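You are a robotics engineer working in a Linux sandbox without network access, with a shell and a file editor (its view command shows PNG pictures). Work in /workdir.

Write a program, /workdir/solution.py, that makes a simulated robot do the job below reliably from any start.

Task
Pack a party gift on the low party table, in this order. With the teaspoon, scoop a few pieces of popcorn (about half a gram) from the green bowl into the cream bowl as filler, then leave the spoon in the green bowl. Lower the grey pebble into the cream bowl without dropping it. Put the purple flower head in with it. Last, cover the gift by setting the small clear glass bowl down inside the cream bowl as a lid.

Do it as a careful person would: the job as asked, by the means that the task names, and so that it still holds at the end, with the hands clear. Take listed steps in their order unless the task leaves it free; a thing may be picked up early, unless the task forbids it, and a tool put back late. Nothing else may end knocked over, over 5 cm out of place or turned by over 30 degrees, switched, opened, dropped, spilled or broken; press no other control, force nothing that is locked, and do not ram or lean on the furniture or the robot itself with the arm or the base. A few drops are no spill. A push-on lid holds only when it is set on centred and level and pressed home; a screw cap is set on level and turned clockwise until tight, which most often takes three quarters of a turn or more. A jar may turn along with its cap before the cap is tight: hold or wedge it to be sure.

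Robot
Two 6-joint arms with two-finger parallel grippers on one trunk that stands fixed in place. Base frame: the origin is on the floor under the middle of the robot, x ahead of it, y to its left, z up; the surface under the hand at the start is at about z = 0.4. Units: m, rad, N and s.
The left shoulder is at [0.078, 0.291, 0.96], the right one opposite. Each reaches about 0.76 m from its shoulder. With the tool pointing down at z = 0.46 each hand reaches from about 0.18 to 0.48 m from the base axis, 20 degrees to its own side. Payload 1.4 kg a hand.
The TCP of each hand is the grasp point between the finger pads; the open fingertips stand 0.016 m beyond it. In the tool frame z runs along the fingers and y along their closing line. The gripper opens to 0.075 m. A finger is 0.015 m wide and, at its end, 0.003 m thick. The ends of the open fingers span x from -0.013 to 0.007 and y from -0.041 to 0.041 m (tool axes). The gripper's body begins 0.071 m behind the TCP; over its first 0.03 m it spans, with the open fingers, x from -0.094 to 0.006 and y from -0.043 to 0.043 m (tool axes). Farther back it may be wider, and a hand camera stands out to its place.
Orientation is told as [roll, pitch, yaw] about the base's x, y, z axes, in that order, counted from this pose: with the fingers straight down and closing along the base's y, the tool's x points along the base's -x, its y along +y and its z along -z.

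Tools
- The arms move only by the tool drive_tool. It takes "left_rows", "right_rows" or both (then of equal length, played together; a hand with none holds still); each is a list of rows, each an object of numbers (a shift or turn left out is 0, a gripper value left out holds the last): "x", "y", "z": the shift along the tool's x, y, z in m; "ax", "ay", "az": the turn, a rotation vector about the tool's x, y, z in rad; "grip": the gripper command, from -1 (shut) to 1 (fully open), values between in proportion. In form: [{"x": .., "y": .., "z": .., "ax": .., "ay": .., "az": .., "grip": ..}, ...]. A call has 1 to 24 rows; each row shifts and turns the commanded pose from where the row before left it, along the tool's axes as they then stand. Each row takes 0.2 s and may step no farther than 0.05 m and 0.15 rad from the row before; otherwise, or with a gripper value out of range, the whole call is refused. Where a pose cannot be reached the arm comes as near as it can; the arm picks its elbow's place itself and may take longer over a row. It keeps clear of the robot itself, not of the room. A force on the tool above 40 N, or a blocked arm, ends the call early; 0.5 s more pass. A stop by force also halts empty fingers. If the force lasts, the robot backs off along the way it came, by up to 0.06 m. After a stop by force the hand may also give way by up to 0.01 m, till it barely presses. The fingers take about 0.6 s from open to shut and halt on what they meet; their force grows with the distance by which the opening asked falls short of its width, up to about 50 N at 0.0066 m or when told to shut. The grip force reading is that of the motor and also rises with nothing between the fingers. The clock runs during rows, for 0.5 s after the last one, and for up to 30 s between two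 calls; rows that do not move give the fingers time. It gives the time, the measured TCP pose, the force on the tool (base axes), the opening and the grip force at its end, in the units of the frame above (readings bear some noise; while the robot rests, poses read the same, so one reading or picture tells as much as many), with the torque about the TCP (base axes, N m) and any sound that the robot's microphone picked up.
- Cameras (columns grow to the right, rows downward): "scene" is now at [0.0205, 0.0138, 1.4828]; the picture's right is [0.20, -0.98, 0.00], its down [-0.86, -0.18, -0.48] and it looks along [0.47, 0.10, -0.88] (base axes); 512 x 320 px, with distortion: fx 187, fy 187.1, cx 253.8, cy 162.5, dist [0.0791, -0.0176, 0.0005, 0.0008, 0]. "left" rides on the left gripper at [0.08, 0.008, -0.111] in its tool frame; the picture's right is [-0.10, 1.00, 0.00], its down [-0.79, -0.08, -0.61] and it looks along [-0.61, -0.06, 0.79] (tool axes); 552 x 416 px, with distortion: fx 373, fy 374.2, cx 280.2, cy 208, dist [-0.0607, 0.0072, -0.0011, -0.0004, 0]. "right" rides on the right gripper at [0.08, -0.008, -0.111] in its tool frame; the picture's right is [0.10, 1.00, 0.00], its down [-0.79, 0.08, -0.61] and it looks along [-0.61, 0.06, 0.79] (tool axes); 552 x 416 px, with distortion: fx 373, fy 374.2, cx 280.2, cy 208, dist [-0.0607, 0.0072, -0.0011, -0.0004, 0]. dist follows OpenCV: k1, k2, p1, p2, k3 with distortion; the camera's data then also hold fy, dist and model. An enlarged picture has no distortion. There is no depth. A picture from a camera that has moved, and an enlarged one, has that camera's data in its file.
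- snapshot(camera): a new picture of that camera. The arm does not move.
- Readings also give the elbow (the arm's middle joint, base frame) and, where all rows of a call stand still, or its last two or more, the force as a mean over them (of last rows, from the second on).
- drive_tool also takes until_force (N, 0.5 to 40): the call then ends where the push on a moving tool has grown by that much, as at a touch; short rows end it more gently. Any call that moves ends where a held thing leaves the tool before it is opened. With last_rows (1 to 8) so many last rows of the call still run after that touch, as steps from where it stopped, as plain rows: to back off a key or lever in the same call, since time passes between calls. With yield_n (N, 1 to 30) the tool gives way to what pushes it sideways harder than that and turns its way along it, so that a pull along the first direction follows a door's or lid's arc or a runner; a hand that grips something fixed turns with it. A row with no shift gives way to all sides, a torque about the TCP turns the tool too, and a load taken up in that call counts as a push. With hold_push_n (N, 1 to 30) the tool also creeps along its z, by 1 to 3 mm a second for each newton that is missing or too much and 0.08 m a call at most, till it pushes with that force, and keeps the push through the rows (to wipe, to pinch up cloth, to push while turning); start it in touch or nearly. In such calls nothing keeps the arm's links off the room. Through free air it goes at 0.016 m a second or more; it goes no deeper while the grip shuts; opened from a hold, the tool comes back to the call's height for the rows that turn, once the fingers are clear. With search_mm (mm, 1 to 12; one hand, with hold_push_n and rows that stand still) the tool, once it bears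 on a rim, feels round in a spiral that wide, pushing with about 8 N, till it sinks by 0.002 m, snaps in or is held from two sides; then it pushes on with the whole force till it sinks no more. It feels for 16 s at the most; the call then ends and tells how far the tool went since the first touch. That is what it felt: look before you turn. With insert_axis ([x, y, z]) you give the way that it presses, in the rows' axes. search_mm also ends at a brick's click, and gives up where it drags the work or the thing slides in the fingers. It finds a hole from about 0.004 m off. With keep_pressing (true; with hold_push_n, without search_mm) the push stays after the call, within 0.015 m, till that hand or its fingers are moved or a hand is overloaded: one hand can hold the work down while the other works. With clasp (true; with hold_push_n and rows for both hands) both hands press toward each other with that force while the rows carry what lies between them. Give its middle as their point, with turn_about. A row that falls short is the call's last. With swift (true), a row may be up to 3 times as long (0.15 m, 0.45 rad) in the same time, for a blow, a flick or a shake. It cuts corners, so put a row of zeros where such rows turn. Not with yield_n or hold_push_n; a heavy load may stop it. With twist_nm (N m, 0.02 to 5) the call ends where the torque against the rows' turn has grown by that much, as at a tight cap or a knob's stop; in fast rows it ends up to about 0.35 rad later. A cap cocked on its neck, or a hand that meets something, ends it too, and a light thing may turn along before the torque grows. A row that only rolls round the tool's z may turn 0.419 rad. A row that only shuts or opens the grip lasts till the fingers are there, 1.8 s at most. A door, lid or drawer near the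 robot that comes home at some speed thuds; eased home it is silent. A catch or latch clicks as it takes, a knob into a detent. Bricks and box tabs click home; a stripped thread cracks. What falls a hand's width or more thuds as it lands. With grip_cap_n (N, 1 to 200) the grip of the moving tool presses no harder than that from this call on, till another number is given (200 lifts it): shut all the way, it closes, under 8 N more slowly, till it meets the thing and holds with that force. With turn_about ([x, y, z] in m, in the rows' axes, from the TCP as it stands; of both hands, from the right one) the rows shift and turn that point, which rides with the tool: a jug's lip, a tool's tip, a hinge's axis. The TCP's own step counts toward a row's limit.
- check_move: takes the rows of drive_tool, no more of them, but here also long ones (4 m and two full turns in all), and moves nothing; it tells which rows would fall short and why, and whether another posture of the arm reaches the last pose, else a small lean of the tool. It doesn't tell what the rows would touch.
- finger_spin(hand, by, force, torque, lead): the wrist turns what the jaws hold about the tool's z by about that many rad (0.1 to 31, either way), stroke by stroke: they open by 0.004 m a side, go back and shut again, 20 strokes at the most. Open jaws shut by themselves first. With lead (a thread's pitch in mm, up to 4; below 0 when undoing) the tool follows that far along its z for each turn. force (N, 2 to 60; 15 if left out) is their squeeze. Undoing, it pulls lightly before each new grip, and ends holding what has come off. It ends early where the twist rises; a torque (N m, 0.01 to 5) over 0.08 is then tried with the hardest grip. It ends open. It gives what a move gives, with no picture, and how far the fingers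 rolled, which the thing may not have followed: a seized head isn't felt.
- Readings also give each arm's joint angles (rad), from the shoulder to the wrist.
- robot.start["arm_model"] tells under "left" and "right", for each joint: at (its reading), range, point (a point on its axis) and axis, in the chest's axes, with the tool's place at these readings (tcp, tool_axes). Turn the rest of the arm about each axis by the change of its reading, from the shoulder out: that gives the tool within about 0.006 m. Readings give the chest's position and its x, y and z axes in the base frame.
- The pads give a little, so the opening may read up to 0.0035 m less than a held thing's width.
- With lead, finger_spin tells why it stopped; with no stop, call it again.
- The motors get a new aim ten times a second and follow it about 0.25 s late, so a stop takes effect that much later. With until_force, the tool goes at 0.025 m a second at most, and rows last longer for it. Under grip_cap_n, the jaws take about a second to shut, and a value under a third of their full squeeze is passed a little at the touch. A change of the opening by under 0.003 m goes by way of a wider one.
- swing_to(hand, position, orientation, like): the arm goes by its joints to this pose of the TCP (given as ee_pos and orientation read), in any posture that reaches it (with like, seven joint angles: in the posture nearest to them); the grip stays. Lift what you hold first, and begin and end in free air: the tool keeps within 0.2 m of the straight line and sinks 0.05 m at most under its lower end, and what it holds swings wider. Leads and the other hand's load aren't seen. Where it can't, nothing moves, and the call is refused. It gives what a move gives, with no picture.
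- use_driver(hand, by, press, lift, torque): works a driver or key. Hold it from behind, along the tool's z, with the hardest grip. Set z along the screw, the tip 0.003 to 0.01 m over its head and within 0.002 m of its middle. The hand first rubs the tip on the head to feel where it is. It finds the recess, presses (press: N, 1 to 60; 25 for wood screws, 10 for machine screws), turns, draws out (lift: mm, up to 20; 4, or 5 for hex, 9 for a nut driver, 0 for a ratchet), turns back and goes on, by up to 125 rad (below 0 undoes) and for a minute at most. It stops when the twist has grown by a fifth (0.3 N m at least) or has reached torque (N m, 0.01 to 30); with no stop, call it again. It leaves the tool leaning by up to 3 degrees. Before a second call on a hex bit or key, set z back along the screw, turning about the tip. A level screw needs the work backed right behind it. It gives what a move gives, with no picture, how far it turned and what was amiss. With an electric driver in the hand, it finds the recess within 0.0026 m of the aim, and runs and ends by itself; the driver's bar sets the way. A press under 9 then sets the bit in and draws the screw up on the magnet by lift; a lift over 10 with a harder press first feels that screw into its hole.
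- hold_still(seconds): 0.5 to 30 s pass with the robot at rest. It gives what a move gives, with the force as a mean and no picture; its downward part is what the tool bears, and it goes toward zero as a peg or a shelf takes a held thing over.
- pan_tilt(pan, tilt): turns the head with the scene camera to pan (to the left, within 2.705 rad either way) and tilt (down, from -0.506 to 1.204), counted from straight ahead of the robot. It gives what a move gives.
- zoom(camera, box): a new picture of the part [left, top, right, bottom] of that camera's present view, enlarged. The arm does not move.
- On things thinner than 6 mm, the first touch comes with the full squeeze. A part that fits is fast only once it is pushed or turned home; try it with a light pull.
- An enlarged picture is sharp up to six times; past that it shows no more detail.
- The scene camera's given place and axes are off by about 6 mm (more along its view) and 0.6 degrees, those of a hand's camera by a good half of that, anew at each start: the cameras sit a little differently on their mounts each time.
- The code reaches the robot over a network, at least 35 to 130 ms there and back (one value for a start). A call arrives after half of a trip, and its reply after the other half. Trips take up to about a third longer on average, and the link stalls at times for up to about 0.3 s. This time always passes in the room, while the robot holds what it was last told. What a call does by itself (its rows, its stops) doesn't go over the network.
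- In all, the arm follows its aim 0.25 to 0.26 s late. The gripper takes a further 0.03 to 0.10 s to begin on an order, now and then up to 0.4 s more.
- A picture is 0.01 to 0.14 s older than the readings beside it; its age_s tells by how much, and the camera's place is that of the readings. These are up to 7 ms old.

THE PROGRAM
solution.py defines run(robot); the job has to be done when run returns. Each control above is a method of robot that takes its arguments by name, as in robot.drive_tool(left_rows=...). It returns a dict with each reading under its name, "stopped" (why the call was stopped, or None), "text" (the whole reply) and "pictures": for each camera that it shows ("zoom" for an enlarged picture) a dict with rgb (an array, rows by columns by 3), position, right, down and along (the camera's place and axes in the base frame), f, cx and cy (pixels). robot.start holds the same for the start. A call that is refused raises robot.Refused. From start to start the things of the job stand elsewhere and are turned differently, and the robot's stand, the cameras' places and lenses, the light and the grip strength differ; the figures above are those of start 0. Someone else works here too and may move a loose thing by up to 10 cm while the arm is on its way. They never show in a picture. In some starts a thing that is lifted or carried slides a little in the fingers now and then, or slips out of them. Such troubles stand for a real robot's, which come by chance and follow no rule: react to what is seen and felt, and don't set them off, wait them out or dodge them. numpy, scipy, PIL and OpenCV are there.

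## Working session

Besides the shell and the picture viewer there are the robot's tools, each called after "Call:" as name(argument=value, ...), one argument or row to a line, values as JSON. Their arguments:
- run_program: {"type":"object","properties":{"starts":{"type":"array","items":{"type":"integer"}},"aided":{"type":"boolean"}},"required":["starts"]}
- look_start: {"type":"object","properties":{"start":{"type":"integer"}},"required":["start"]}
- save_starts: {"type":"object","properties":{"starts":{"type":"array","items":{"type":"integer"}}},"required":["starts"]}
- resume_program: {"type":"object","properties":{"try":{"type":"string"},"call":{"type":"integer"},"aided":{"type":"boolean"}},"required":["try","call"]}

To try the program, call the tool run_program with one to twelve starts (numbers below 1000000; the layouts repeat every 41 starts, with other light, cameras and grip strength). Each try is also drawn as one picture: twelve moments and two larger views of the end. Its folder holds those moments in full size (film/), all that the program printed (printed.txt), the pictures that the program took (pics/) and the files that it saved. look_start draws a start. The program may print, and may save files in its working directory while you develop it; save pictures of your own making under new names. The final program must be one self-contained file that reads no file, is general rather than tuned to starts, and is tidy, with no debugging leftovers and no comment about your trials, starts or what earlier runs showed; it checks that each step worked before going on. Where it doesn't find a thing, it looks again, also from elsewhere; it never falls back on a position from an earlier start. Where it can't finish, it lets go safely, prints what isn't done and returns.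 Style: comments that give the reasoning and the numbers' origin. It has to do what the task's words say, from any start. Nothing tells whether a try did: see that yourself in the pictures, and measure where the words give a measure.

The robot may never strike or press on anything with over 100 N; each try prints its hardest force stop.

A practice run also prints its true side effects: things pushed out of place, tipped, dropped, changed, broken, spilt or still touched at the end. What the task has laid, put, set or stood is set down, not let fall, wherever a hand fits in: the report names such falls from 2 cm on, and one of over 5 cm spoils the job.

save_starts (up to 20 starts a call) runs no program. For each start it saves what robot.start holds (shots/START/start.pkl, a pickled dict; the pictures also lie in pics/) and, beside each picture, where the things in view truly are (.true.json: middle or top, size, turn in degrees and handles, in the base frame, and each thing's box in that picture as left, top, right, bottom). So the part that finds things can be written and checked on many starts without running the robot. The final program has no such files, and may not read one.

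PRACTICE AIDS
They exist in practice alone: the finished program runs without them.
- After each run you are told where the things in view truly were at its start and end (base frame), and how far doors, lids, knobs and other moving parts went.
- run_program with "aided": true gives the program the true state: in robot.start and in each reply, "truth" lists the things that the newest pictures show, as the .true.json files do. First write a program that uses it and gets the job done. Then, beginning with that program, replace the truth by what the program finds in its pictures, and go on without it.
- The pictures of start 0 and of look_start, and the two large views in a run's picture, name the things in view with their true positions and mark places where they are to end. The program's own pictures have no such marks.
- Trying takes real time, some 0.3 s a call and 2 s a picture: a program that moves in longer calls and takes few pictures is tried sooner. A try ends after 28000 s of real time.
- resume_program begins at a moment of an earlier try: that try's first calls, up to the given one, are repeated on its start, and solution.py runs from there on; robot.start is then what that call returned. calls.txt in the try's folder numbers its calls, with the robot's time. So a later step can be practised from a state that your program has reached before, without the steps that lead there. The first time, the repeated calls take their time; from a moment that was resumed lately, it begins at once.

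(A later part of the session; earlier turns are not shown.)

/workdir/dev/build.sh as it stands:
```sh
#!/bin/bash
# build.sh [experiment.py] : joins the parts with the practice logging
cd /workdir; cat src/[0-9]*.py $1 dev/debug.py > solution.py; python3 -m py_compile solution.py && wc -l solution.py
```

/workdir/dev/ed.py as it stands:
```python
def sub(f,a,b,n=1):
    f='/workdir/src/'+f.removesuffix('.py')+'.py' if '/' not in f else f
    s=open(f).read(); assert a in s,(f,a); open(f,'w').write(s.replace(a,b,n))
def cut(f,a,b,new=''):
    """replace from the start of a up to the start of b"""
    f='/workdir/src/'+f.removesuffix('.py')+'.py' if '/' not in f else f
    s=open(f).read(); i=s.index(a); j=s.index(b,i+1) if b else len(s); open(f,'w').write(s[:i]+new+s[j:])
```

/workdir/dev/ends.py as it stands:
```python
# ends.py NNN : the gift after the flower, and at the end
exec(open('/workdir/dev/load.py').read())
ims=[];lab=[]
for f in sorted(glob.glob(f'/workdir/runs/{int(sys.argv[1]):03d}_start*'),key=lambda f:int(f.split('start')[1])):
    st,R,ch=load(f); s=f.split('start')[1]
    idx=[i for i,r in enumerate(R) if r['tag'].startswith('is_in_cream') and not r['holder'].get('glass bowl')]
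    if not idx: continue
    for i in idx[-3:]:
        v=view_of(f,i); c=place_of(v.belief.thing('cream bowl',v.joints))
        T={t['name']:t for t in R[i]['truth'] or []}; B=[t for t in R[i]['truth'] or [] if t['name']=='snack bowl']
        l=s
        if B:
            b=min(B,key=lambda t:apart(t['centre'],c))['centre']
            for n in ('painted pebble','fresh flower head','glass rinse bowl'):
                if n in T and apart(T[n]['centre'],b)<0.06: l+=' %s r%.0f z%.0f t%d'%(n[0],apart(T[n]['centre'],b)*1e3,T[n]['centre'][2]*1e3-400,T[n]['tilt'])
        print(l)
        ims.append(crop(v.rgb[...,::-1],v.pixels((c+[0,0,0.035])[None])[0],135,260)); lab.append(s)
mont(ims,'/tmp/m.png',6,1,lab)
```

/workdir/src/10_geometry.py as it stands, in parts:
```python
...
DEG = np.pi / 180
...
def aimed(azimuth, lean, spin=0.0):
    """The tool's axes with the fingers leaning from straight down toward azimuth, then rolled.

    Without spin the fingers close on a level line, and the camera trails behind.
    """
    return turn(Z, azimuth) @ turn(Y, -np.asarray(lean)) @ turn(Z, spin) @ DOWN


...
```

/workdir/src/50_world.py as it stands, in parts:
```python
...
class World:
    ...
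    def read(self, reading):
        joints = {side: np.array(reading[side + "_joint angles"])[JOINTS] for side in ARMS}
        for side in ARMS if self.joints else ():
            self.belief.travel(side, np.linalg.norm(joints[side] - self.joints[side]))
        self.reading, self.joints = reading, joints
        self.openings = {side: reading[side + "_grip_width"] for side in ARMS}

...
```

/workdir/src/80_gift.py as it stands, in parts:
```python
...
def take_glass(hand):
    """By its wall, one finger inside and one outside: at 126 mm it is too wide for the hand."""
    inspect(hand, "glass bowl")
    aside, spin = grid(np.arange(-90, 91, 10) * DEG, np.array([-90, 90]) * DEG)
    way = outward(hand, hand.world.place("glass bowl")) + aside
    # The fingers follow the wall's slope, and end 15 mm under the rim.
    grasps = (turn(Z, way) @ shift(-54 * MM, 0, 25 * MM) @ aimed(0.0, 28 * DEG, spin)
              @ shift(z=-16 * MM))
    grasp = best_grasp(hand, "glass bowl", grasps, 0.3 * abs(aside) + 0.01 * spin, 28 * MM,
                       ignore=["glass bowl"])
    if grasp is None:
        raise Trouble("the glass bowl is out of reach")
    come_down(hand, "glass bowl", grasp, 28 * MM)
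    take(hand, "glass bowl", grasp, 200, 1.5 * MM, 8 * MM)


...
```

```bash
cd /workdir; cat src/68_handling.py src/70_spoon.py; cat dev/debug.py
```

```text
# --------------------------------------------------------------------------- taking and letting go
# A grasp is a pose of the tool in the thing's frame.

# How well a thing's pose in the fingers is known: along it, across the closing line, and upward.
IN_HAND = np.array([2 * MM, 0.5 * MM, 1.5 * MM, 4 * DEG, 2 * DEG, 1 * DEG])
HOVER = 50 * MM
SEE_THROUGH = 26 * MM  # an opening at which the camera sees the spoon's cup between the fingers


def pinch(axes, opening, point, clearance=0.0):
    """Poses with these axes that have point between the fingers, and their ends at that height."""
    pose = lowered(axes, opening, clearance)
    along = (point[..., Z] - pose[..., Z, 3]) / pose[..., Z, Z]
    offset = point - place_of(pose) - along[..., None] * pose[..., :3, Z]
    return shift(offset[..., X], offset[..., Y]) @ pose


def best_grasp(hand, name, grasps, cost, opening, **options):
    """The best of these grasps, or None. Feeling for the table takes 5 mm of reach beyond it."""
    ways = raised(hand.world.where(name) @ grasps, -5 * MM, HOVER)
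    ways[hand.reserve(ways[:, 0]) > 0, 0, Z, 3] += 5 * MM
    best = choose(hand, ways, cost, opening, **options)
    return None if best is None else grasps[best]


def come_down(hand, name, grasp, opening, above=0.0):
    """Bring the open fingers down to a grasp, or to that much above it, with a look on the way."""
    world = hand.world
    hand.grip(max(opening, SEE_THROUGH))
    hand.travel(shift(z=HOVER) @ world.where(name) @ grasp)
    if not has_stayed(hand, name):
        raise Trouble(f"the {name} is not where it was")
    if opening < SEE_THROUGH:
        hand.grip(opening)
    world.handled.add(name)
    goal = hand.within_reach(shift(z=above) @ world.where(name) @ grasp)
    near = goal @ shift(z=-20 * MM)
    hand.move(near, step=10 * MM)
    hand.settle(near)
    hand.move(goal, step=4 * MM)


def touch_down(hand, name, grasp, opening):
    """Come down to a grasp on a flat thing: the last millimetres are felt, not seen."""
    come_down(hand, name, grasp, opening, above=6 * MM)
    if not hand.feel_down(24 * MM):
        raise Trouble("the fingers did not find the table")


def draw_in(hand, name, points):
    """Lay a fingertip on a thing that is too far to grasp, and draw it 5 cm nearer.

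    points are the places for the finger, in the thing's frame; the nearest is best. The
    finger clings to the thing better than the paper does. The arm reaches farthest
    with the fingers open, leaning by 47 degrees and rolled by 45.
    """
    world, strokes, costs = hand.world, [], []
    aside, spin = grid(np.arange(-40, 41, 20) * DEG, np.array([45, -45]) * DEG)
    for point in apply(world.where(name), points):
        way = outward(hand, point)
        back = shift(-0.06 * np.cos(way), -0.06 * np.sin(way))  # the arm gives way by 1-2 cm
        for axes, turned in zip(aimed(way + aside, 47 * DEG, spin), abs(aside)):
            tips = fingertips(axes, WIDEST)
            pose = shift(*point - tips[tips[:, Z].argmin()]) @ axes
            start = hand.within_reach(pose)
            strokes.append([start, back @ start, pose])
            costs.append(turned + 20 * apart(point, hand.chain.base)
                         + 100 * apart(place_of(start), place_of(pose)))
    strokes = np.array(strokes)
    best = choose(hand, strokes[:, :2], np.array(costs), WIDEST)
    if best is None:
        raise Trouble(f"the {name} is out of reach")
    come_down(hand, name, np.linalg.inv(world.where(name)) @ strokes[best, 2], WIDEST, above=6 * MM)
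    hand.feel_down(14 * MM)
    stroke = place_of(strokes[best, 1] - strokes[best, 0])
    hand.move(shift(*stroke) @ hand.aimed_pose(), step=4 * MM, touching=True)
    hand.rise(HOVER)


def take(hand, name, grasp, force, least, most):
    """Shut the fingers, which have to stop at a width between least and most."""
    world, opening = hand.world, hand.opening
    if not least < hand.grip(0, force) < most:
        hand.grip(opening)
        raise Trouble(f"the fingers missed the {name}")
    # The fingers centre the thing; only its place across the closing line is taken from sight.
    across = np.cross(grasp[:3, Y], [0, 0, 1])
    error = place_of(np.linalg.inv(world.where(name)) @ hand.pose()) - place_of(grasp)
    grasp = shift(*across * (error @ across)) @ grasp
    hand.source = world.where(name)
    world.belief.put(name, np.linalg.inv(grasp), IN_HAND, hand.side)
    hand.rise(10 * MM, step=4 * MM)


def let_go(hand, gap):
    """Open the fingers by gap, draw them out along their length, and rise."""
    name = hand.holds
    pose = hand.world.where(name)
    hand.grip(hand.opening + gap)
    hand.world.settle(name, pose)
    out = hand.pose() @ shift(z=-25 * MM)
    hand.follow([out, shift(z=HOVER / 2) @ out], step=6 * MM)


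def sink_to(hand, pose, above):
    near = shift(z=above + 15 * MM) @ pose
    hand.follow([shift(z=hand.pose()[Z, 3] - pose[Z, 3]) @ pose, near], step=10 * MM)
    hand.settle(near)
    hand.move(shift(z=above) @ pose, step=4 * MM)


def set_down(hand, pose, gap=16 * MM):
    """Set the held thing down by feel, so that it rests at this pose."""
    tool = hand.within_reach(pose @ np.linalg.inv(hand.held()))
    if apart(place_of(tool), place_of(hand.pose())) > 20 * MM:
        hand.travel(shift(z=30 * MM) @ tool, step=20 * MM, swing=6 * DEG)
    sink_to(hand, tool, above=6 * MM)
    if not hand.feel_down(24 * MM):
        raise Trouble(f"the {hand.holds} did not come to rest")
    let_go(hand, gap)


# --------------------------------------------------------------------------- the spoon

SPOON_TIP = SPOON_LINE[0] * [1, 0, 1]
HOLD_AT = -15 * MM  # 85 mm from the tip: the fingers stay above the rim, the handle is 6 mm wide
SPOON_GAP = 22 * MM  # by which the fingers are wider than the spoon as they go down around it


def spoon_section(along):
    """The spoon's width and height at these places along it."""
    return (np.interp(along, SPOON_LINE[::-1, X], SPOON_LINE[::-1, k]) * f
            for k, f in ((Y, 2), (Z, 1)))


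def spoon_grasps(along, lean, spin=0.0, tilt=0.0):
    """Grasps across the spoon, leaning toward its tip, with the fingertips on the table."""
    along = along + 0 * lean
    _, height = spoon_section(along)
    return pinch(turn(X, tilt) @ aimed(0.0, lean, spin), 28 * MM, np.c_[along, 0 * along, height])


# The grasps that scoop: the hand leans forward, so it stands upright when the spoon dips.
SCOOPING_LEANS = np.arange(20, 41, 5) * DEG
SCOOPING_GRASPS = spoon_grasps(HOLD_AT, SCOOPING_LEANS)
# The frame on the handle where they hold it, and how far it may be from its place there.
PINCH_POINT = shift(HOLD_AT, 0, 7.5 * MM) @ turn(Y, -9.5 * DEG)
IN_PINCH = np.array([4 * MM, 0.7 * MM, 2 * MM, 20 * DEG, 2 * DEG, 0.5 * DEG])
FLAT_PINCH = 4.9 * MM  # the fingers read 5.4-6 mm on a flat handle, and less as it rolls
HANDLE = HandleLook(PINCH_POINT)


def flatten_spoon(hand):
    """Press the handle's flat end onto the table with the nearly shut fingers.

    Once moved, the spoon tends to rest on the side of its cup, rolled by up to 20
    degrees. A pinch keeps that roll, and from there the spoon creeps onto its edge.
    """
    lean, spin = grid(np.arange(-45, 46, 15) * DEG, [0, np.pi])
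    press = best_grasp(hand, "spoon", spoon_grasps(-50 * MM, lean, spin),
                       0.3 * abs(lean - 30 * DEG) + 0.1 * spin, 2 * MM)
    if press is not None:
        touch_down(hand, "spoon", press, 2 * MM)
        hand.rise(10 * MM, step=3 * MM)


def pinch_spoon(hand, grasp):
    if "spoon" in hand.world.handled:
        flatten_spoon(hand)
    width, _ = spoon_section(grasp[X, 3])
    touch_down(hand, "spoon", grasp, width + SPOON_GAP)
    take(hand, "spoon", grasp, 200, 0.6 * width, width + 8 * MM)  # rolled on edge it is 2 mm


def look_at_hold(hand):
    """Look how the spoon sits in the fingers, and give the angle by which it is rolled.

    The handle's end curves up, so a roll bends its outline; over bare paper that tells the
    roll to 5 degrees. The end's place tells how far the spoon has slid along.
    """
    world = hand.world
    start = world.where("spoon") @ PINCH_POINT
    sighting = HANDLE.trace(world.view(hand.side), start, IN_PINCH)
    if not sighting or sighting.share * sighting.shown < 0.4:
        return 0.0
    slide, _, _, roll, _, _ = six_of(np.linalg.inv(start) @ sighting.pose)
    held = hand.held() @ PINCH_POINT @ shift(slide) @ np.linalg.inv(PINCH_POINT)
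    world.belief.put("spoon", held, IN_HAND, hand.side)
    return abs(roll)


def shifting_plan(hand):
    """The tool's way, from a grasp on, that brings the spoon to lie better for the hand.

    Best is with the tip pointing away from the shoulder, well within reach. The wrist
    may not turn far enough for that at once, so a part of the turn counts too.
    Gives None if no part of the spoon can be pinched.
    """
    world = hand.world
    spoon = world.where("spoon")
    along, lean, spin, tilt = grid(
        MM * np.array([-42, -15, 0, 12, 47]), np.arange(-45, 46, 15) * DEG, [0, np.pi],
        np.array([-14, 0, 14]) * DEG)
    grasps = spoon_grasps(along, lean, spin, tilt)
    # The handle's end is too thin, and the cup too wide, for a tilted pinch.
    usable = ((tilt == 0) | (abs(along) < 20 * MM)) & (
        hand.reserve(shift(z=-5 * MM) @ spoon @ grasps) > 0)
    grasp_cost = (2 * abs(tilt) + 0.3 * abs(lean) + 12 * abs(along))[usable]
    grasps = grasps[usable]

    radius, aside, swing = grid(np.arange(0.38, 0.49, 0.025), np.arange(-0.2, 0.21, 0.1),
                                np.arange(-200, 201, 20) * DEG)
    way = outward(hand, place_of(spoon)) + aside
    step = hand.chain.base[:2] + radius[:, None] * np.c_[np.cos(way), np.sin(way)] - spoon[:2, 3]
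    part = np.linspace(0, 1, 7)
    moves = shift(step[:, :1] * part, step[:, 1:] * part) @ spoon @ turn(Z, swing[:, None] * part)
    points = apply(moves, SKINS["spoon"][::4])
    # 45 mm beside the spoon are for the hand that takes it again.
    free = ((world.inland(points[:, -1]).min(-1) > 15 * MM) & (world.room(points).min(-1) > 10 * MM)
            & (world.room(points[:, -1] + [0, 0, 0.05]) > 45 * MM))
    askew = abs(wrap(bearing(moves[:, -1, :3, X]) - way))
    reserve = hand.reserve(shift(z=-5 * MM) @ moves[:, -1:] @ SCOOPING_GRASPS[1:4]).max(-1)
    move_cost = (np.where(reserve > 0.05, 0.2 * askew, 3 + askew + 10 * radius)
                 + 0.1 * abs(swing) + 4 * np.linalg.norm(step, axis=1))[free]
    ways = (moves[free, None] @ grasps[:, None]).reshape(-1, len(part), 4, 4)
    best = choose(hand, ways, (move_cost[:, None] + grasp_cost).ravel(), 50 * MM)
    return None if best is None else ways[best]


def has_spoon(world, bowl):
    """Look with the head whether the spoon lies in this bowl."""
    if "spoon" not in world.handled or not world.stands("spoon"):
        return False
    park(world.hands["right"])
    view = world.view("scene", world.place(bowl) + [0, 0, 0.04], 0.24)
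    pose = spoon_on_rim(view, world.place(bowl)) if world.see(view, bowl) else None
    if pose is not None:
        world.belief.put("spoon", pose, IN_BOWL)
    return pose is not None


def lift_out_spoon(hand):
    """Take the spoon out of a bowl into which it has slipped."""
    opening = 20 * MM
    grasp = best_grasp(hand, "spoon", SCOOPING_GRASPS, abs(SCOOPING_LEANS - 30 * DEG), opening,
                       least_room=-2 * MM)
    if grasp is None:
        raise Trouble("the spoon lies out of reach in a bowl")
    goal, source = hand.world.where("spoon") @ grasp, hand.source
    hand.grip(opening)
    hand.travel(shift(z=HOVER) @ goal)
    sink_to(hand, goal, above=0)
    take(hand, "spoon", grasp, 200, 1.5 * MM, 14 * MM)
    hand.source = source  # its place on the table
    hand.rise(HOVER, step=8 * MM)


def take_spoon(hand):
    """Take the spoon by its handle, after shifting and turning it on the table if need be."""
    if any(has_spoon(hand.world, bowl) for bowl in BOWLS):
        return lift_out_spoon(hand)
    tolerance = 13 * DEG
    for _ in range(8):
        inspect(hand, "spoon")
        grasp = best_grasp(hand, "spoon", SCOOPING_GRASPS, abs(SCOOPING_LEANS - 30 * DEG), 30 * MM)
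        if grasp is not None:
            pinch_spoon(hand, grasp)
            hand.rise(30 * MM)
            if look_at_hold(hand) < tolerance and hand.opening > FLAT_PINCH:
                return
            set_down(hand, hand.source)
            tolerance += 7 * DEG  # glare can feign a roll, and a slightly rolled spoon still scoops
            continue
        spoon, way = hand.world.where("spoon"), shifting_plan(hand)
        if way is None:
            draw_in(hand, "spoon", np.array([SPOON_CUP, SPOON_LINE[-3] * [1, 0, 1]]))
        else:
            pinch_spoon(hand, np.linalg.inv(spoon) @ way[0])
            hand.follow(shift(z=8 * MM) @ way[1:], step=12 * MM)
            hand.feel_down(20 * MM)
            let_go(hand, SPOON_GAP)
    raise Trouble("the spoon cannot be brought to lie well")


# --------------------------------------------------------------------------- the popcorn

# The arm cannot weigh so little. A 14 mm piece is taken as 0.11 g, at 0.08 g per cubic
# centimetre of popped corn, so that four or five make half a gram.
FEWEST, MOST = 4, 5

# Ways in a bowl, by the tip's place from its foot (ahead, up; mm) and the dip in degrees.
# The tip dives into the heap, runs 4 mm over the floor and climbs the far wall, which keeps the
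# pieces on the spoon while it levels. Each dip is the least at which the handle clears the rim.
DIVE = [(-8, 75, 49), (-8, 28, 49), (-5, 9, 49), (10, 8, 44), (26, 9, 38)]
SCOOP = DIVE + [(38, 14, 32), (47, 23, 26), (54, 35, 19), (59, 48, 13), (61, 62, 7), (55, 72, 5),
                (35, 60, 15), (35, 105, -5)]  # the last nod sheds what hangs over the cup's edge
LAY_DOWN = DIVE + [(28, 8, 34)]  # the handle ends 2 mm over the rim
LEVEL = -5 * DEG  # the dip at which the cup's edge is level


def way_in_green(hand, waypoints, heap=None):
    """The tool's poses along these waypoints, in the direction that suits the arm best.

    The pieces do not roll back into the lane that a scoop has cleared. So heap, a view of
    the bowl, is used to take a full one.
    """
    bowl = hand.world.place("green bowl")
    heading, roll, aside = (a[:, None] for a in grid(
        np.arange(-120, 121, 10) * DEG, np.arange(-24, 25, 12) * DEG, MM * np.array([-10, 0, 10])))
    ahead, up, dip = (np.array(waypoints) * [MM, MM, DEG]).T
    lane = shift(*bowl) @ turn(Z, outward(hand, bowl) + heading) @ shift(0, aside)
    spoon = (lane @ shift(ahead, 0, up) @ turn(Y, dip) @ turn(X, roll * ramp(dip, 0, 49 * DEG))
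             @ shift(*-SPOON_TIP))
    cost = (0.2 * abs(heading - 0.8) + abs(roll) + 15 * abs(aside))[:, 0]
    if heap:
        swept = apply(lane[:, 0], box(range(0, 41, 4), range(-10, 11, 4), [15]))
        cost -= 2 * np.nan_to_num(heap.sample(popcorn_in_green(heap), heap.pixels(swept))).mean(-1)
    return best_way(hand, spoon @ np.linalg.inv(hand.held()), cost, hand.opening)


def go_through_green(hand, waypoints, heap=None):
    hand.travel(way_in_green(hand, waypoints, heap)[0])
    if not has_stayed(hand, "green bowl"):
        raise Trouble("the green bowl is not where it was")
    look_at_hold(hand)
    way = way_in_green(hand, waypoints, heap)
    hand.follow(way[:2], step=10 * MM)
    hand.settle(way[1])
    hand.follow(way[2:], step=4 * MM, swing=2.5 * DEG, touching=True)


def carry_level(hand, pose):
    hand.move(pose, step=12 * MM, swing=3 * DEG)


def tip_back(hand, dip):
    """Dip the spoon over the green bowl (degrees), so that the topmost pieces fall back."""
    way = way_in_green(hand, [(35, 105, -5), (25, 50, dip), (35, 105, -5)])
    carry_level(hand, way[0])
    hand.follow(way[1:], step=8 * MM, swing=4 * DEG)


def showing_pose(hand):
    """The spoon level over the green bowl's far edge: there the head sees it against the paper."""
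    bowl, eye = hand.world.place("green bowl"), place_of(hand.world.mounts["scene"])
    heading = np.arange(60, 121, 10) * DEG
    cup = shift(*bowl) @ turn(Z, bearing(bowl - eye)) @ shift(50 * MM, 0, 0.135)
    spoon = cup @ turn(Z, heading) @ turn(Y, LEVEL) @ shift(*-SPOON_CUP)
    tools = spoon @ np.linalg.inv(hand.held())
    return best_way(hand, tools[:, None], abs(heading - 95 * DEG), hand.opening)[0]


def pouring_way(hand):
    """Tool poses from a level spoon over the cream bowl to one tipped by 68 degrees or more.

    The pieces are rough and cling up to about 55 degrees. The spoon goes down toward
    the far wall before it rolls, so that they fall a short way and stay together there.
    """
    bowl = hand.world.place("cream bowl")
    choices = grid(np.arange(-100, 121, 20) * DEG, np.array([0, 45]) * DEG, MM * np.array([8, 20, 32]),
                   MM * np.array([0, 22]), MM * np.array([30, 42, 58, 75]),
                   np.arange(10, 71, 10) * DEG, np.arange(-80, 81, 10) * DEG)
    steep = abs(np.arccos(np.prod(np.cos(choices[-2:]), 0)) - 73 * DEG) < 5 * DEG
    heading, swing, ahead, short, up, dip, roll = (choice[steep, None] for choice in choices)
    sunk, rolled = np.array([[0, 0.4, 0.7, 0.9, 1], [0, 0, 0.2, 0.6, 1]])
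    cup = (shift(*bowl) @ turn(Z, outward(hand, bowl)) @ shift(-short) @ turn(Z, heading)
           @ shift(ahead - 20 * MM * (1 - sunk**2), 0, 0.1 + sunk * (up - 0.1))
           @ turn(Z, swing * (1 - rolled)) @ turn(Y, LEVEL + sunk**2 * (dip - LEVEL))
           @ turn(X, roll * rolled))
    # Pieces may ride on the very edge of the cup. The bowl's rim is at 66 mm, and would catch them.
    riders = apart(apply(cup, box([-15, 25], [-17, 17], [14])), bowl).max((1, 2))
    cost = (15 * up + 0.2 * swing + 0.1 * abs(heading - 0.7))[:, 0] - 10 * apart(
        place_of(cup[:, -1]), bowl) + 200 * np.maximum(riders - 46 * MM, 0)
    tools = cup @ shift(*-SPOON_CUP) @ np.linalg.inv(hand.held())
    return best_way(hand, tools, cost, hand.opening, hand.load(), least_room=4 * MM)


def pour(hand):
    for _ in range(3):
        carry_level(hand, pouring_way(hand)[0])
        if has_stayed(hand, "cream bowl"):
            way = pouring_way(hand)
            carry_level(hand, way[0])
            hand.follow(way[1:], step=8 * MM, swing=5 * DEG)
            return hand.follow(way[-2::-1], step=15 * MM)
    raise Trouble("the cream bowl is not where it was")


def view_of_cream(world):
    view = world.view("scene", world.place("cream bowl") + [0, 0, 0.03], 0.2)
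    if not world.see(view, "cream bowl"):
        search(world, "cream bowl")
        raise Trouble("the cream bowl is not where it was")
    return view


def popcorn_in_cream(world):
    return pieces_in_bowl(view_of_cream(world), world.place("cream bowl"))


def popcorn_on_spoon(hand):
    world = hand.world
    carry_level(hand, showing_pose(hand))
    cup = apply(world.where("spoon"), SPOON_CUP[None])[0]
    return pieces_on_spoon(world.view("scene", cup, 0.15), cup)


def spoonful(hand, most):
    """Scoop, and tip back what is too much. Tells whether one to most pieces are on the spoon."""
    world = hand.world
    go_through_green(hand, SCOOP, world.view("scene", world.place("green bowl"), 0.2))
    count = len(popcorn_on_spoon(hand))
    for dip in (32, 41, 49):
        if count > most:
            tip_back(hand, dip)
            count = len(popcorn_on_spoon(hand))
    return 0 < count <= most


def scoop_popcorn(world):
    """Bring spoonfuls until the head counts enough pieces in the cream bowl."""
    hand = world.hands["right"]
    park(world.hands["left"])
    if not hand.holds:
        take_spoon(hand)
    hand.travel(showing_pose(hand))
    for _ in range(10):
        count = len(popcorn_in_cream(world))
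        if count >= FEWEST:
            return
        if hand.opening < FLAT_PINCH:
            break
        if spoonful(hand, MOST - count):
            pour(hand)
            carry_level(hand, showing_pose(hand))
    set_down(hand, hand.source)  # to be taken afresh
    raise Trouble("the spoon does not bring enough popcorn")


def leave_spoon(world):
    hand = world.hands["right"]
    if has_spoon(world, "green bowl"):
        return
    if not hand.holds:
        take_spoon(hand)
    go_through_green(hand, LAY_DOWN)
    let_go(hand, 16 * MM)
    if not has_spoon(world, "green bowl"):
        raise Trouble("the spoon is not in the green bowl")
# ---- practice only: logging
import pickle, time, traceback
np.set_printoptions(precision=1, suppress=True, linewidth=200)
_LOG = open('log.txt', 'w'); _REC = []; _DRV = []; _W = [None]
def say(*a):
    print('%6.1f' % (_W[0].reading['time_s'] if _W[0] else 0), *a, file=_LOG, flush=True)
def true_poses(truth):
    out={}; B=[t for t in truth if t['name']=='snack bowl']
    names={'teaspoon':'spoon','painted pebble':'pebble','fresh flower head':'flower','glass rinse bowl':'glass bowl'}
    for t in truth:
        n=names.get(t['name'])
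        if t['name']=='snack bowl' and len(B)==2: n='green bowl' if t['centre'][1]==min(b['centre'][1] for b in B) else 'cream bowl'
        if n: out[n]=shift(t['centre'][0],t['centre'][1],t['foot_top_z'][0])@turn(Z,t['yaw']*DEG)
    return out
_init = World.__init__
def _i(self, robot):
    _init(self, robot); _W[0] = self; self.truth = robot.start.get('truth'); self.tag = ''; self.npic = 0
World.__init__ = _i
_call = World.call
def _c(self, control, **a):
    r = _call(self, control, **a); b = self.belief
    if control == 'drive_tool': _DRV.append((a, self.joints, {k: v for k, v in r.items() if k.endswith(('_pos', 'orientation', 'force', 'time_s', 'stopped', 'width'))}))
    if r.get('pictures'):
        self.truth = r.get('truth'); self.npic += 1
        _REC.append(dict(cam=a['camera'], pic=list(r['pictures'].values())[0], joints=self.joints, openings=self.openings, truth=self.truth, tag=self.tag or '/'.join(_STACK[-2:]), papers=list(self.papers[a['camera']]), t=self.reading['time_s'],
                         mean=b.mean.copy(), cov=b.cov.astype('f4'), anchor=dict(b.anchor), holder=dict(b.holder), mounts=dict(self.mounts)))
        say('PIC', len(_REC) - 1, a['camera'], _REC[-1]['tag'])
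    odd = [k for k in r if ' ' in k and not k.endswith(('joint angles', 'mean force')) and k not in ('chest position', 'chest axes', 'head pan, tilt', 'stops so far') and 'joints allow' not in k and 'it has an f' not in k]
    if odd or r.get('stopped'): say('ODD', control, r.get('stopped'), {k: r[k] for k in odd})
    return r
World.call = _c
_play = Hand.play
def _p(self, postures, touching=False):
    try: _play(self, postures, touching)
    finally:
        want = self.chain.forward(np.array(postures[-1])); got = self.chain.forward(self.joints)
        say(self.side[0], 'T' if touching else ' ', 'n%d' % len(postures), 'at', place_of(self.pose()) * 1e3, 'err', (place_of(got) - place_of(want)) * 1e3, 'dq', np.nan_to_num(np.round((self.joints - postures[-1]) * 1e3)).astype(int), 'F', np.array(self.world.reading[self.side + '_ft_force']), 'w %.1f' % (self.opening * 1e3))
Hand.play = _p
_grip = Hand.grip
def _g(self, opening, force=200):
    w = _grip(self, opening, force); say(self.side[0], 'grip %.0f cap %s -> %.1f' % (opening * 1e3, force, w * 1e3), self.world.reading[self.side + '_gripper_force']); return w
Hand.grip = _g
_learn = World.learn
def _l(self, name, s):
    v = s.view; before = np.linalg.inv(v.pose()) @ self.belief.thing(name, v.joints)
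    ok = _learn(self, name, s); after = np.linalg.inv(v.pose()) @ self.belief.thing(name, v.joints); d = six_of(np.linalg.inv(before) @ after)
    say('  learn', name, 'ok' if ok else 'REJ', 'shown %.2f share %.2f' % (s.shown, s.share), 'd', d[:3] * 1e3, d[3:] / DEG, '->', self.place(name) * 1e3, '%.0f' % (bearing(self.where(name)[:3, 0]) / DEG))
    return ok
World.learn = _l
_STACK = []
def _wrap(name):
    f = globals()[name]
    def g(*a, **k):
        _STACK.append(name); say('>>', name, *[x for x in a if isinstance(x, str)])
        try:
            r = f(*a, **k)
            if name.startswith('popcorn_'): say('COUNT', name, len(r))
            if name == 'look_at_hold':
                h = a[0]; t = [t for t in _W[0].truth or [] if t['name'] == 'teaspoon']; P = _W[0].where('spoon')
                say('ROLL %.0f' % (r / DEG), 'x %.0f' % (np.linalg.inv(h.held())[X, 3] * 1e3), *(['tilt %d/%.0f' % (t[0]['tilt'], np.arccos(P[2, 2]) / DEG)] if t and P[2, 2] > 0.85 else []))
            if name == 'flower_place':
                P = r @ a[0].held(); say('PLAN flower r %.0f tilt %.0f z %.0f' % (apart(place_of(P), _W[0].place('cream bowl')) * 1e3, np.arccos(P[2, 2]) / DEG, P[2, 3] * 1e3 - 400), (place_of(P) - _W[0].place('cream bowl')) * 1e3)
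            if name == 'has_stayed' and not r: say('NOT STAYED')
            return r
        except Trouble as e: say('TROUBLE', name, e); raise
        finally: _STACK.pop()
    g.__name__ = name; globals()[name] = g
for _n in 'tip_back has_flower flower_place flatten_spoon set_down give_up look_at_hold find_things search calibrate inspect has_stayed take_spoon pinch_spoon shifting_plan go_through_green pour popcorn_in_cream popcorn_on_spoon scoop_popcorn leave_spoon make_way rake_flower take_pebble lower_pebble draw_in take_flower put_flower take_glass set_lid over_cream is_in_cream has_spoon lift_out_spoon recover let_go'.split():
    if _n in globals(): _wrap(_n)
STEPS = [(globals()[f.__name__], t) for f, t in STEPS]
_feel = Hand.feel_down
def _f(self, *a, **k):
    r = _feel(self, *a, **k); say('TOUCH', r, 'tip %.1f' % ((fingertips(self.pose(), self.opening)[:, Z].min() - TABLE) * 1e3), 'load %.1f' % ((apply(self.pose(), self.load())[:, Z].min() - TABLE) * 1e3) if self.holds else ''); return r
Hand.feel_down = _f
_view = World.view
_NAMES = {'spoon': 'teaspoon', 'pebble': 'painted pebble', 'flower': 'fresh flower head', 'glass bowl': 'glass rinse bowl'}
def _v(self, *a, **k):
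    v = _view(self, *a, **k)
    for h in self.hands.values():
        for t in (self.truth or []):
            if h.holds and t['name'] == _NAMES[h.holds]:
                P = self.where(h.holds); T = true_poses(self.truth); off = next((place_of(T[b]) - self.place(b) for b in BOWLS[::-1] if b in T), np.zeros(3))
                say('HELD', h.holds, 'true-believed', (np.array(t['centre']) - off - apply(P, np.array([[0, 0, t['size'][2] / 2]]))[0]) * 1e3, 'yaw', t['yaw'], '%.0f' % (bearing(P[:3, 0]) / DEG), 'tilt', t['tilt'], '%.0f' % (np.arccos(min(P[2, 2], 1)) / DEG), 'w %.1f' % (h.opening * 1e3))
    return v
World.view = _v
ATTEMPTS = 1 if "spill" in globals() else 3
_run = run
def run(robot):
    try:
        _run(robot); w = _W[0]; w.tag = 'END'; w.view("scene", w.place("cream bowl") + [0, 0, 0.03], 0.3)
    except Exception:
        say(traceback.format_exc()); print("CRASH", traceback.format_exc()[-120:])
    finally: pickle.dump((robot.start, _REC), open('log.pkl', 'wb')); pickle.dump(_DRV, open('drv.pkl', 'wb'))
```

```bash
cd /workdir; python3 - <<'E'
exec(open('dev/ed.py').read())
sub('80_gift','aimed(0.0, 28 * DEG, spin)','aimed(0.0, 23 * DEG, spin)')
E
grep -n "23 \* DEG" src/80_gift.py; dev/build.sh; grep -h "HELD glass" runs/028_start3[2-5]/log.txt | head -12
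```

```text
101:    grasps = (turn(Z, way) @ shift(-54 * MM, 0, 25 * MM) @ aimed(0.0, 23 * DEG, spin)
2283 solution.py
 272.2 HELD glass bowl true-believed [-1.   0.9  5.7] yaw -174.0 3 tilt 7 14 w 2.9
 302.0 HELD glass bowl true-believed [0.4 2.2 5.8] yaw -174.0 3 tilt 7 14 w 2.9
 328.8 HELD glass bowl true-believed [-0.7  3.4  5.6] yaw -180.0 -3 tilt 4 11 w 2.9
 419.6 HELD glass bowl true-believed [ 6.9  2.3 -0.9] yaw 141.0 -30 tilt 7 1 w 2.9
 395.4 HELD glass bowl true-believed [2.7 6.  1.9] yaw 163.0 -20 tilt 6 0 w 3.1
 277.8 HELD glass bowl true-believed [ 2.1 -1.5  6.8] yaw 172.0 -11 tilt 12 18 w 2.7
 365.0 HELD glass bowl true-believed [-2.5 -0.6  2.4] yaw 127.0 -20 tilt 8 1 w 2.7
 365.0 HELD glass bowl true-believed [-2.6 -4.4  4.5] yaw 127.0 -20 tilt 8 1 w 2.7
 367.5 HELD glass bowl true-believed [-2.4 -4.   4.6] yaw 127.0 -20 tilt 9 0 w 2.7
 367.5 HELD glass bowl true-believed [-2.9 -5.5  5.3] yaw 127.0 -20 tilt 9 0 w 2.7
 370.1 HELD glass bowl true-believed [-3.  -5.5  5.7] yaw 126.0 -20 tilt 10 0 w 2.7
 370.1 HELD glass bowl true-believed [-2.4 -5.2  6.1] yaw 126.0 -20 tilt 10 0 w 2.7
```

Call:
run_program(
  starts=[37,32,38,39],
  aided=true,
)

```text
start 37: the program ran to its end; ended at 461 s after 299 calls; force stops 0; side effects: none; picture: runs/029_start37/film.png
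truly, at the start (base frame, m): teaspoon middle [0.584, -0.363, 0.407], turned -118.0 degrees; snack bowl middle [0.44, -0.18, 0.431], turned 180.0 degrees; snack bowl middle [0.45, -0.02, 0.431], turned 180.0 degrees; painted pebble middle [0.491, 0.139, 0.416], turned 180.0 degrees; fresh flower head middle [0.503, 0.261, 0.406], turned 78.0 degrees; glass rinse bowl middle [0.49, 0.14, 0.42], turned 180.0 degrees; fine paint brush middle [0.363, 0.169, 0.403], turned -1.0 degrees; fine paint brush middle [0.371, 0.171, 0.403], turned -1.0 degrees; fine paint brush middle [0.378, 0.173, 0.403], turned 0.0 degrees; fine paint brush middle [0.385, 0.175, 0.403], turned 0.0 degrees; fine paint brush middle [0.392, 0.177, 0.403], turned 0.0 degrees; fine paint brush middle [0.356, 0.177, 0.403], turned -1.0 degrees; fine paint brush middle [0.349, 0.175, 0.403], turned -1.0 degrees; glass goblet middle [0.688, -0.001, 0.49], turned 100.0 degrees; flameless candle middle [0.723, -0.166, 0.473], turned -30.0 degrees; candle switch middle [0.709, -0.192, 0.424], slid to 0.009 (shut 0.0, open 0.009)
truly, at the end (base frame, m): teaspoon middle [0.429, -0.205, 0.442], turned 68.0 degrees; snack bowl middle [0.44, -0.18, 0.431], turned 180.0 degrees; snack bowl middle [0.449, -0.018, 0.431], turned 178.0 degrees; fresh flower head middle [0.437, -0.042, 0.426], turned 85.0 degrees; glass rinse bowl middle [0.458, -0.026, 0.457], turned 157.0 degrees; fine paint brush middle [0.356, 0.177, 0.403], turned -1.0 degrees; fine paint brush middle [0.349, 0.175, 0.403], turned -1.0 degrees; fine paint brush middle [0.392, 0.177, 0.403], turned 0.0 degrees; fine paint brush middle [0.385, 0.175, 0.403], turned 0.0 degrees; fine paint brush middle [0.378, 0.173, 0.403], turned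 0.0 degrees; fine paint brush middle [0.371, 0.171, 0.403], turned -1.0 degrees; fine paint brush middle [0.363, 0.169, 0.403], turned -1.0 degrees
truly, parts that move: candle switch slides from 0 (shut) to 9 (open) mm: 9 at the start, 9 to 9 on the way, 9 at the end; flip lid turns from 0 (shut) to 150 (open) degrees: -0 at the start, -0 to -0 on the way, -0 at the end; flip lid turns from 0 (shut) to 150 (open) degrees: -0 at the start, -0 to -0 on the way, -0 at the end; flip lid turns from 0 (shut) to 150 (open) degrees: -0 at the start, -0 to -0 on the way, -0 at the end; flip lid turns from 0 (shut) to 150 (open) degrees: -0 at the start, -0 to -0 on the way, -0 at the end; flip lid turns from 0 (shut) to 150 (open) degrees: -0 at the start, -0 to -0 on the way, -0 at the end; flip lid turns from 0 (shut) to 150 (open) degrees: -0 at the start, -0 to -0 on the way, -0 at the end
The gift is packed.

start 32: the program ran to its end; ended at 376 s after 262 calls; force stops 0; side effects: none; picture: runs/029_start32/film.png
truly, at the start (base frame, m): teaspoon middle [0.404, -0.356, 0.407], turned 37.0 degrees; snack bowl middle [0.448, -0.149, 0.431], turned -61.0 degrees; snack bowl middle [0.429, 0.039, 0.431], turned 1.0 degrees; painted pebble middle [0.491, 0.19, 0.416], turned 180.0 degrees; fresh flower head middle [0.611, 0.255, 0.406], turned -74.0 degrees; glass rinse bowl middle [0.49, 0.19, 0.42], turned 180.0 degrees; fine paint brush middle [0.392, 0.228, 0.403], turned 0.0 degrees; fine paint brush middle [0.385, 0.226, 0.403], turned 0.0 degrees; fine paint brush middle [0.378, 0.224, 0.403], turned 0.0 degrees; fine paint brush middle [0.371, 0.222, 0.403], turned -1.0 degrees; fine paint brush middle [0.363, 0.22, 0.403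], turned -1.0 degrees; fine paint brush middle [0.356, 0.228, 0.403], turned -1.0 degrees; fine paint brush middle [0.349, 0.226, 0.403], turned -1.0 degrees; flameless candle middle [0.723, -0.116, 0.473], turned -30.0 degrees; glass goblet middle [0.688, 0.049, 0.49], turned 100.0 degrees; candle switch middle [0.709, -0.141, 0.424], slid to 0.009 (shut 0.0, open 0.009)
truly, at the end (base frame, m): teaspoon middle [0.439, -0.18, 0.444], turned 83.0 degrees; snack bowl middle [0.448, -0.149, 0.431], turned -61.0 degrees; snack bowl middle [0.432, 0.037, 0.431], turned 2.0 degrees; fresh flower head middle [0.411, 0.022, 0.427], turned 8.0 degrees; glass rinse bowl middle [0.439, 0.029, 0.457], turned 135.0 degrees; fine paint brush middle [0.356, 0.228, 0.403], turned -1.0 degrees; fine paint brush middle [0.349, 0.226, 0.403], turned -1.0 degrees; fine paint brush middle [0.385, 0.226, 0.403], turned 0.0 degrees; fine paint brush middle [0.392, 0.228, 0.403], turned 0.0 degrees; fine paint brush middle [0.378, 0.224, 0.403], turned 0.0 degrees; fine paint brush middle [0.371, 0.222, 0.403], turned -1.0 degrees; fine paint brush middle [0.363, 0.22, 0.403], turned -1.0 degrees
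truly, parts that move: candle switch slides from 0 (shut) to 9 (open) mm: 9 at the start, 9 to 9 on the way, 9 at the end; flip lid turns from 0 (shut) to 150 (open) degrees: -0 at the start, -0 to -0 on the way, -0 at the end; flip lid turns from 0 (shut) to 150 (open) degrees: -0 at the start, -0 to -0 on the way, -0 at the end; flip lid turns from 0 (shut) to 150 (open) degrees: -0 at the start, -0 to -0 on the way, -0 at the end; flip lid turns from 0 (shut) to 150 (open) degrees: -0 at the start, -0 to -0 on the way, -0 at the end; flip lid turns from 0 (shut) to 150 (open) degrees: -0 at the start, -0 to -0 on the way, -0 at the end
The gift is packed.

start 38: the program ran to its end; ended at 407 s after 258 calls; force stops 0; side effects: none; picture: runs/029_start38/film.png
truly, at the start (base frame, m): teaspoon middle [0.465, -0.293, 0.407], turned -110.0 degrees; snack bowl middle [0.442, -0.128, 0.431], turned -177.0 degrees; snack bowl middle [0.494, 0.041, 0.431], turned -2.0 degrees; painted pebble middle [0.542, 0.189, 0.416], turned 180.0 degrees; fresh flower head middle [0.522, 0.323, 0.406], turned 9.0 degrees; glass rinse bowl middle [0.54, 0.19, 0.42], turned 180.0 degrees; fine paint brush middle [0.442, 0.227, 0.403], turned 0.0 degrees; fine paint brush middle [0.435, 0.225, 0.403], turned 0.0 degrees; fine paint brush middle [0.428, 0.223, 0.403], turned 0.0 degrees; fine paint brush middle [0.421, 0.221, 0.403], turned -1.0 degrees; fine paint brush middle [0.413, 0.219, 0.403], turned -1.0 degrees; fine paint brush middle [0.406, 0.227, 0.403], turned -1.0 degrees; fine paint brush middle [0.399, 0.225, 0.403], turned -1.0 degrees; glass goblet middle [0.738, 0.049, 0.49], turned 100.0 degrees; large clay pot middle [0.817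, 0.193, 0.476], turned 33.0 degrees
truly, at the end (base frame, m): teaspoon middle [0.444, -0.162, 0.444], turned 106.0 degrees; snack bowl middle [0.442, -0.128, 0.431], turned -177.0 degrees; snack bowl middle [0.494, 0.041, 0.431], turned -2.0 degrees; fresh flower head middle [0.469, 0.049, 0.427], turned 7.0 degrees; glass rinse bowl middle [0.499, 0.037, 0.456], turned 158.0 degrees; fine paint brush middle [0.406, 0.227, 0.403], turned -1.0 degrees; fine paint brush middle [0.399, 0.225, 0.403], turned -1.0 degrees; fine paint brush middle [0.421, 0.221, 0.403], turned -1.0 degrees; fine paint brush middle [0.413, 0.219, 0.403], turned -1.0 degrees; fine paint brush middle [0.428, 0.223, 0.403], turned 0.0 degrees; fine paint brush middle [0.435, 0.225, 0.403], turned 0.0 degrees; fine paint brush middle [0.442, 0.227, 0.403], turned 0.0 degrees
truly, parts that move: candle switch slides from 0 (shut) to 9 (open) mm: 9 at the start, 9 to 9 on the way, 9 at the end; flip lid turns from 0 (shut) to 150 (open) degrees: -0 at the start, -0 to -0 on the way, -0 at the end; flip lid turns from 0 (shut) to 150 (open) degrees: -0 at the start, -0 to -0 on the way, -0 at the end; flip lid turns from 0 (shut) to 150 (open) degrees: -0 at the start, -0 to -0 on the way, -0 at the end
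The gift is packed.

start 39: the program ran to its end; ended at 482 s after 311 calls; force stops 0; side effects: none; picture: runs/029_start39/film.png
truly, at the start (base frame, m): teaspoon middle [0.472, -0.319, 0.407], turned -174.0 degrees; snack bowl middle [0.439, -0.143, 0.431], turned 83.0 degrees; snack bowl middle [0.45, 0.03, 0.431], turned 180.0 degrees; painted pebble middle [0.492, 0.189, 0.416], turned 180.0 degrees; fresh flower head middle [0.507, 0.303, 0.406], turned -165.0 degrees; glass rinse bowl middle [0.49, 0.19, 0.42], turned 180.0 degrees; fine paint brush middle [0.363, 0.219, 0.403], turned -1.0 degrees; fine paint brush middle [0.371, 0.221, 0.403], turned -1.0 degrees; fine paint brush middle [0.378, 0.223, 0.403], turned 0.0 degrees; fine paint brush middle [0.349, 0.225, 0.403], turned -1.0 degrees; fine paint brush middle [0.356, 0.227, 0.403], turned -1.0 degrees; fine paint brush middle [0.385, 0.225, 0.403], turned 0.0 degrees; fine paint brush middle [0.392, 0.227, 0.403], turned 0.0 degrees; glass goblet middle [0.688, 0.049, 0.49], turned 100.0 degrees
truly, at the end (base frame, m): teaspoon middle [0.425, -0.176, 0.444], turned 74.0 degrees; snack bowl middle [0.439, -0.143, 0.431], turned 83.0 degrees; snack bowl middle [0.451, 0.031, 0.431], turned 178.0 degrees; glass rinse bowl middle [0.455, 0.024, 0.448], turned 164.0 degrees; fine paint brush middle [0.356, 0.227, 0.403], turned -1.0 degrees; fine paint brush middle [0.349, 0.225, 0.403], turned -1.0 degrees; fine paint brush middle [0.392, 0.227, 0.403], turned 0.0 degrees; fine paint brush middle [0.385, 0.225, 0.403], turned 0.0 degrees; fine paint brush middle [0.378, 0.223, 0.403], turned 0.0 degrees; fine paint brush middle [0.371, 0.221, 0.403], turned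 -1.0 degrees; fine paint brush middle [0.363, 0.219, 0.403], turned -1.0 degrees
truly, parts that move: candle switch slides from 0 (shut) to 9 (open) mm: 9 at the start, 9 to 9 on the way, 9 at the end; flip lid turns from 0 (shut) to 150 (open) degrees: -0 at the start, -0 to -0 on the way, -0 at the end; flip lid turns from 0 (shut) to 150 (open) degrees: -0 at the start, -0 to -0 on the way, -0 at the end; flip lid turns from 0 (shut) to 150 (open) degrees: -0 at the start, -0 to -0 on the way, -0 at the end; flip lid turns from 0 (shut) to 150 (open) degrees: -0 at the start, -0 to -0 on the way, -0 at the end; flip lid turns from 0 (shut) to 150 (open) degrees: -0 at the start, -0 to -0 on the way, -0 at the end
The gift is packed.
```

```bash
cd /workdir; python3 dev/sum.py 029; grep -H "HELD glass" runs/029_*/log.txt | cut -c6-130; python3 dev/ends.py 029
```

```text
start32 w5.5 r9x-19t11/0 c0 s1 c1 s3 c4 c4 w39.1 T-0.5 c2 make_way w3.4 rake_flower T7.9 set_down T-0.9 w46.6 w4.8 T35.6
start37 shifting_plan draw_in shifting_plan flatten_spoon w4.6 T7.6 shifting_plan flatten_spoon w4.6 T-6.0 flatten_spoon w5.9 r7x-16t7/1 c0 s4 c3 s3 s2 c4 c4 w39.9 T-2.6 c4 w47.3 w2.8 T37.9
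start38 w5.8 r1x-19t0/0 c0 s2 c2 s4 s1 c3 s3 s2 c5 c5 w39.1 T0.7 c5 w47.5 w3.9 T33.6
start39 shifting_plan w5.0 T-3.0 flatten_spoon w5.9 r0x-20t3/0 c0 s2 c1 s1 c2 s1 c3 s0 c3 s2 c5 c5 w39.3 T-0.2 c3 w45.6 w2.7 T29.0
029_start32/log.txt: 271.0 HELD glass bowl true-believed [1.7 4.7 1. ] yaw 176.0 -7 tilt 6 8 w 3.4
029_start32/log.txt: 355.3 HELD glass bowl true-believed [ 1.3 -2.8 -0.4] yaw 137.0 -20 tilt 4 0 w 4.8
029_start37/log.txt: 437.6 HELD glass bowl true-believed [-1.5 -1.5 -2.2] yaw 157.0 -20 tilt 1 1 w 2.8
029_start38/log.txt: 382.8 HELD glass bowl true-believed [-0.7  4.7  0.3] yaw 160.0 -20 tilt 0 0 w 3.7
029_start39/log.txt: 458.9 HELD glass bowl true-believed [ 2.9  4.3 -2.7] yaw 163.0 -20 tilt 2 0 w 2.7
32 p r5 z19 t21
32 p r4 z15 t0 f r26 z27 t13 g r11 z57 t4
37 p r6 z15 t0
37 p r6 z15 t0 f r27 z26 t13 g r12 z57 t8
38 p r8 z17 t9
38 p r6 z15 t0 f r26 z27 t12 g r6 z56 t7
39 p r8 z19 t17
39 p r6 z15 t0 f r37 z24 t35 g r8 z48 t4
```

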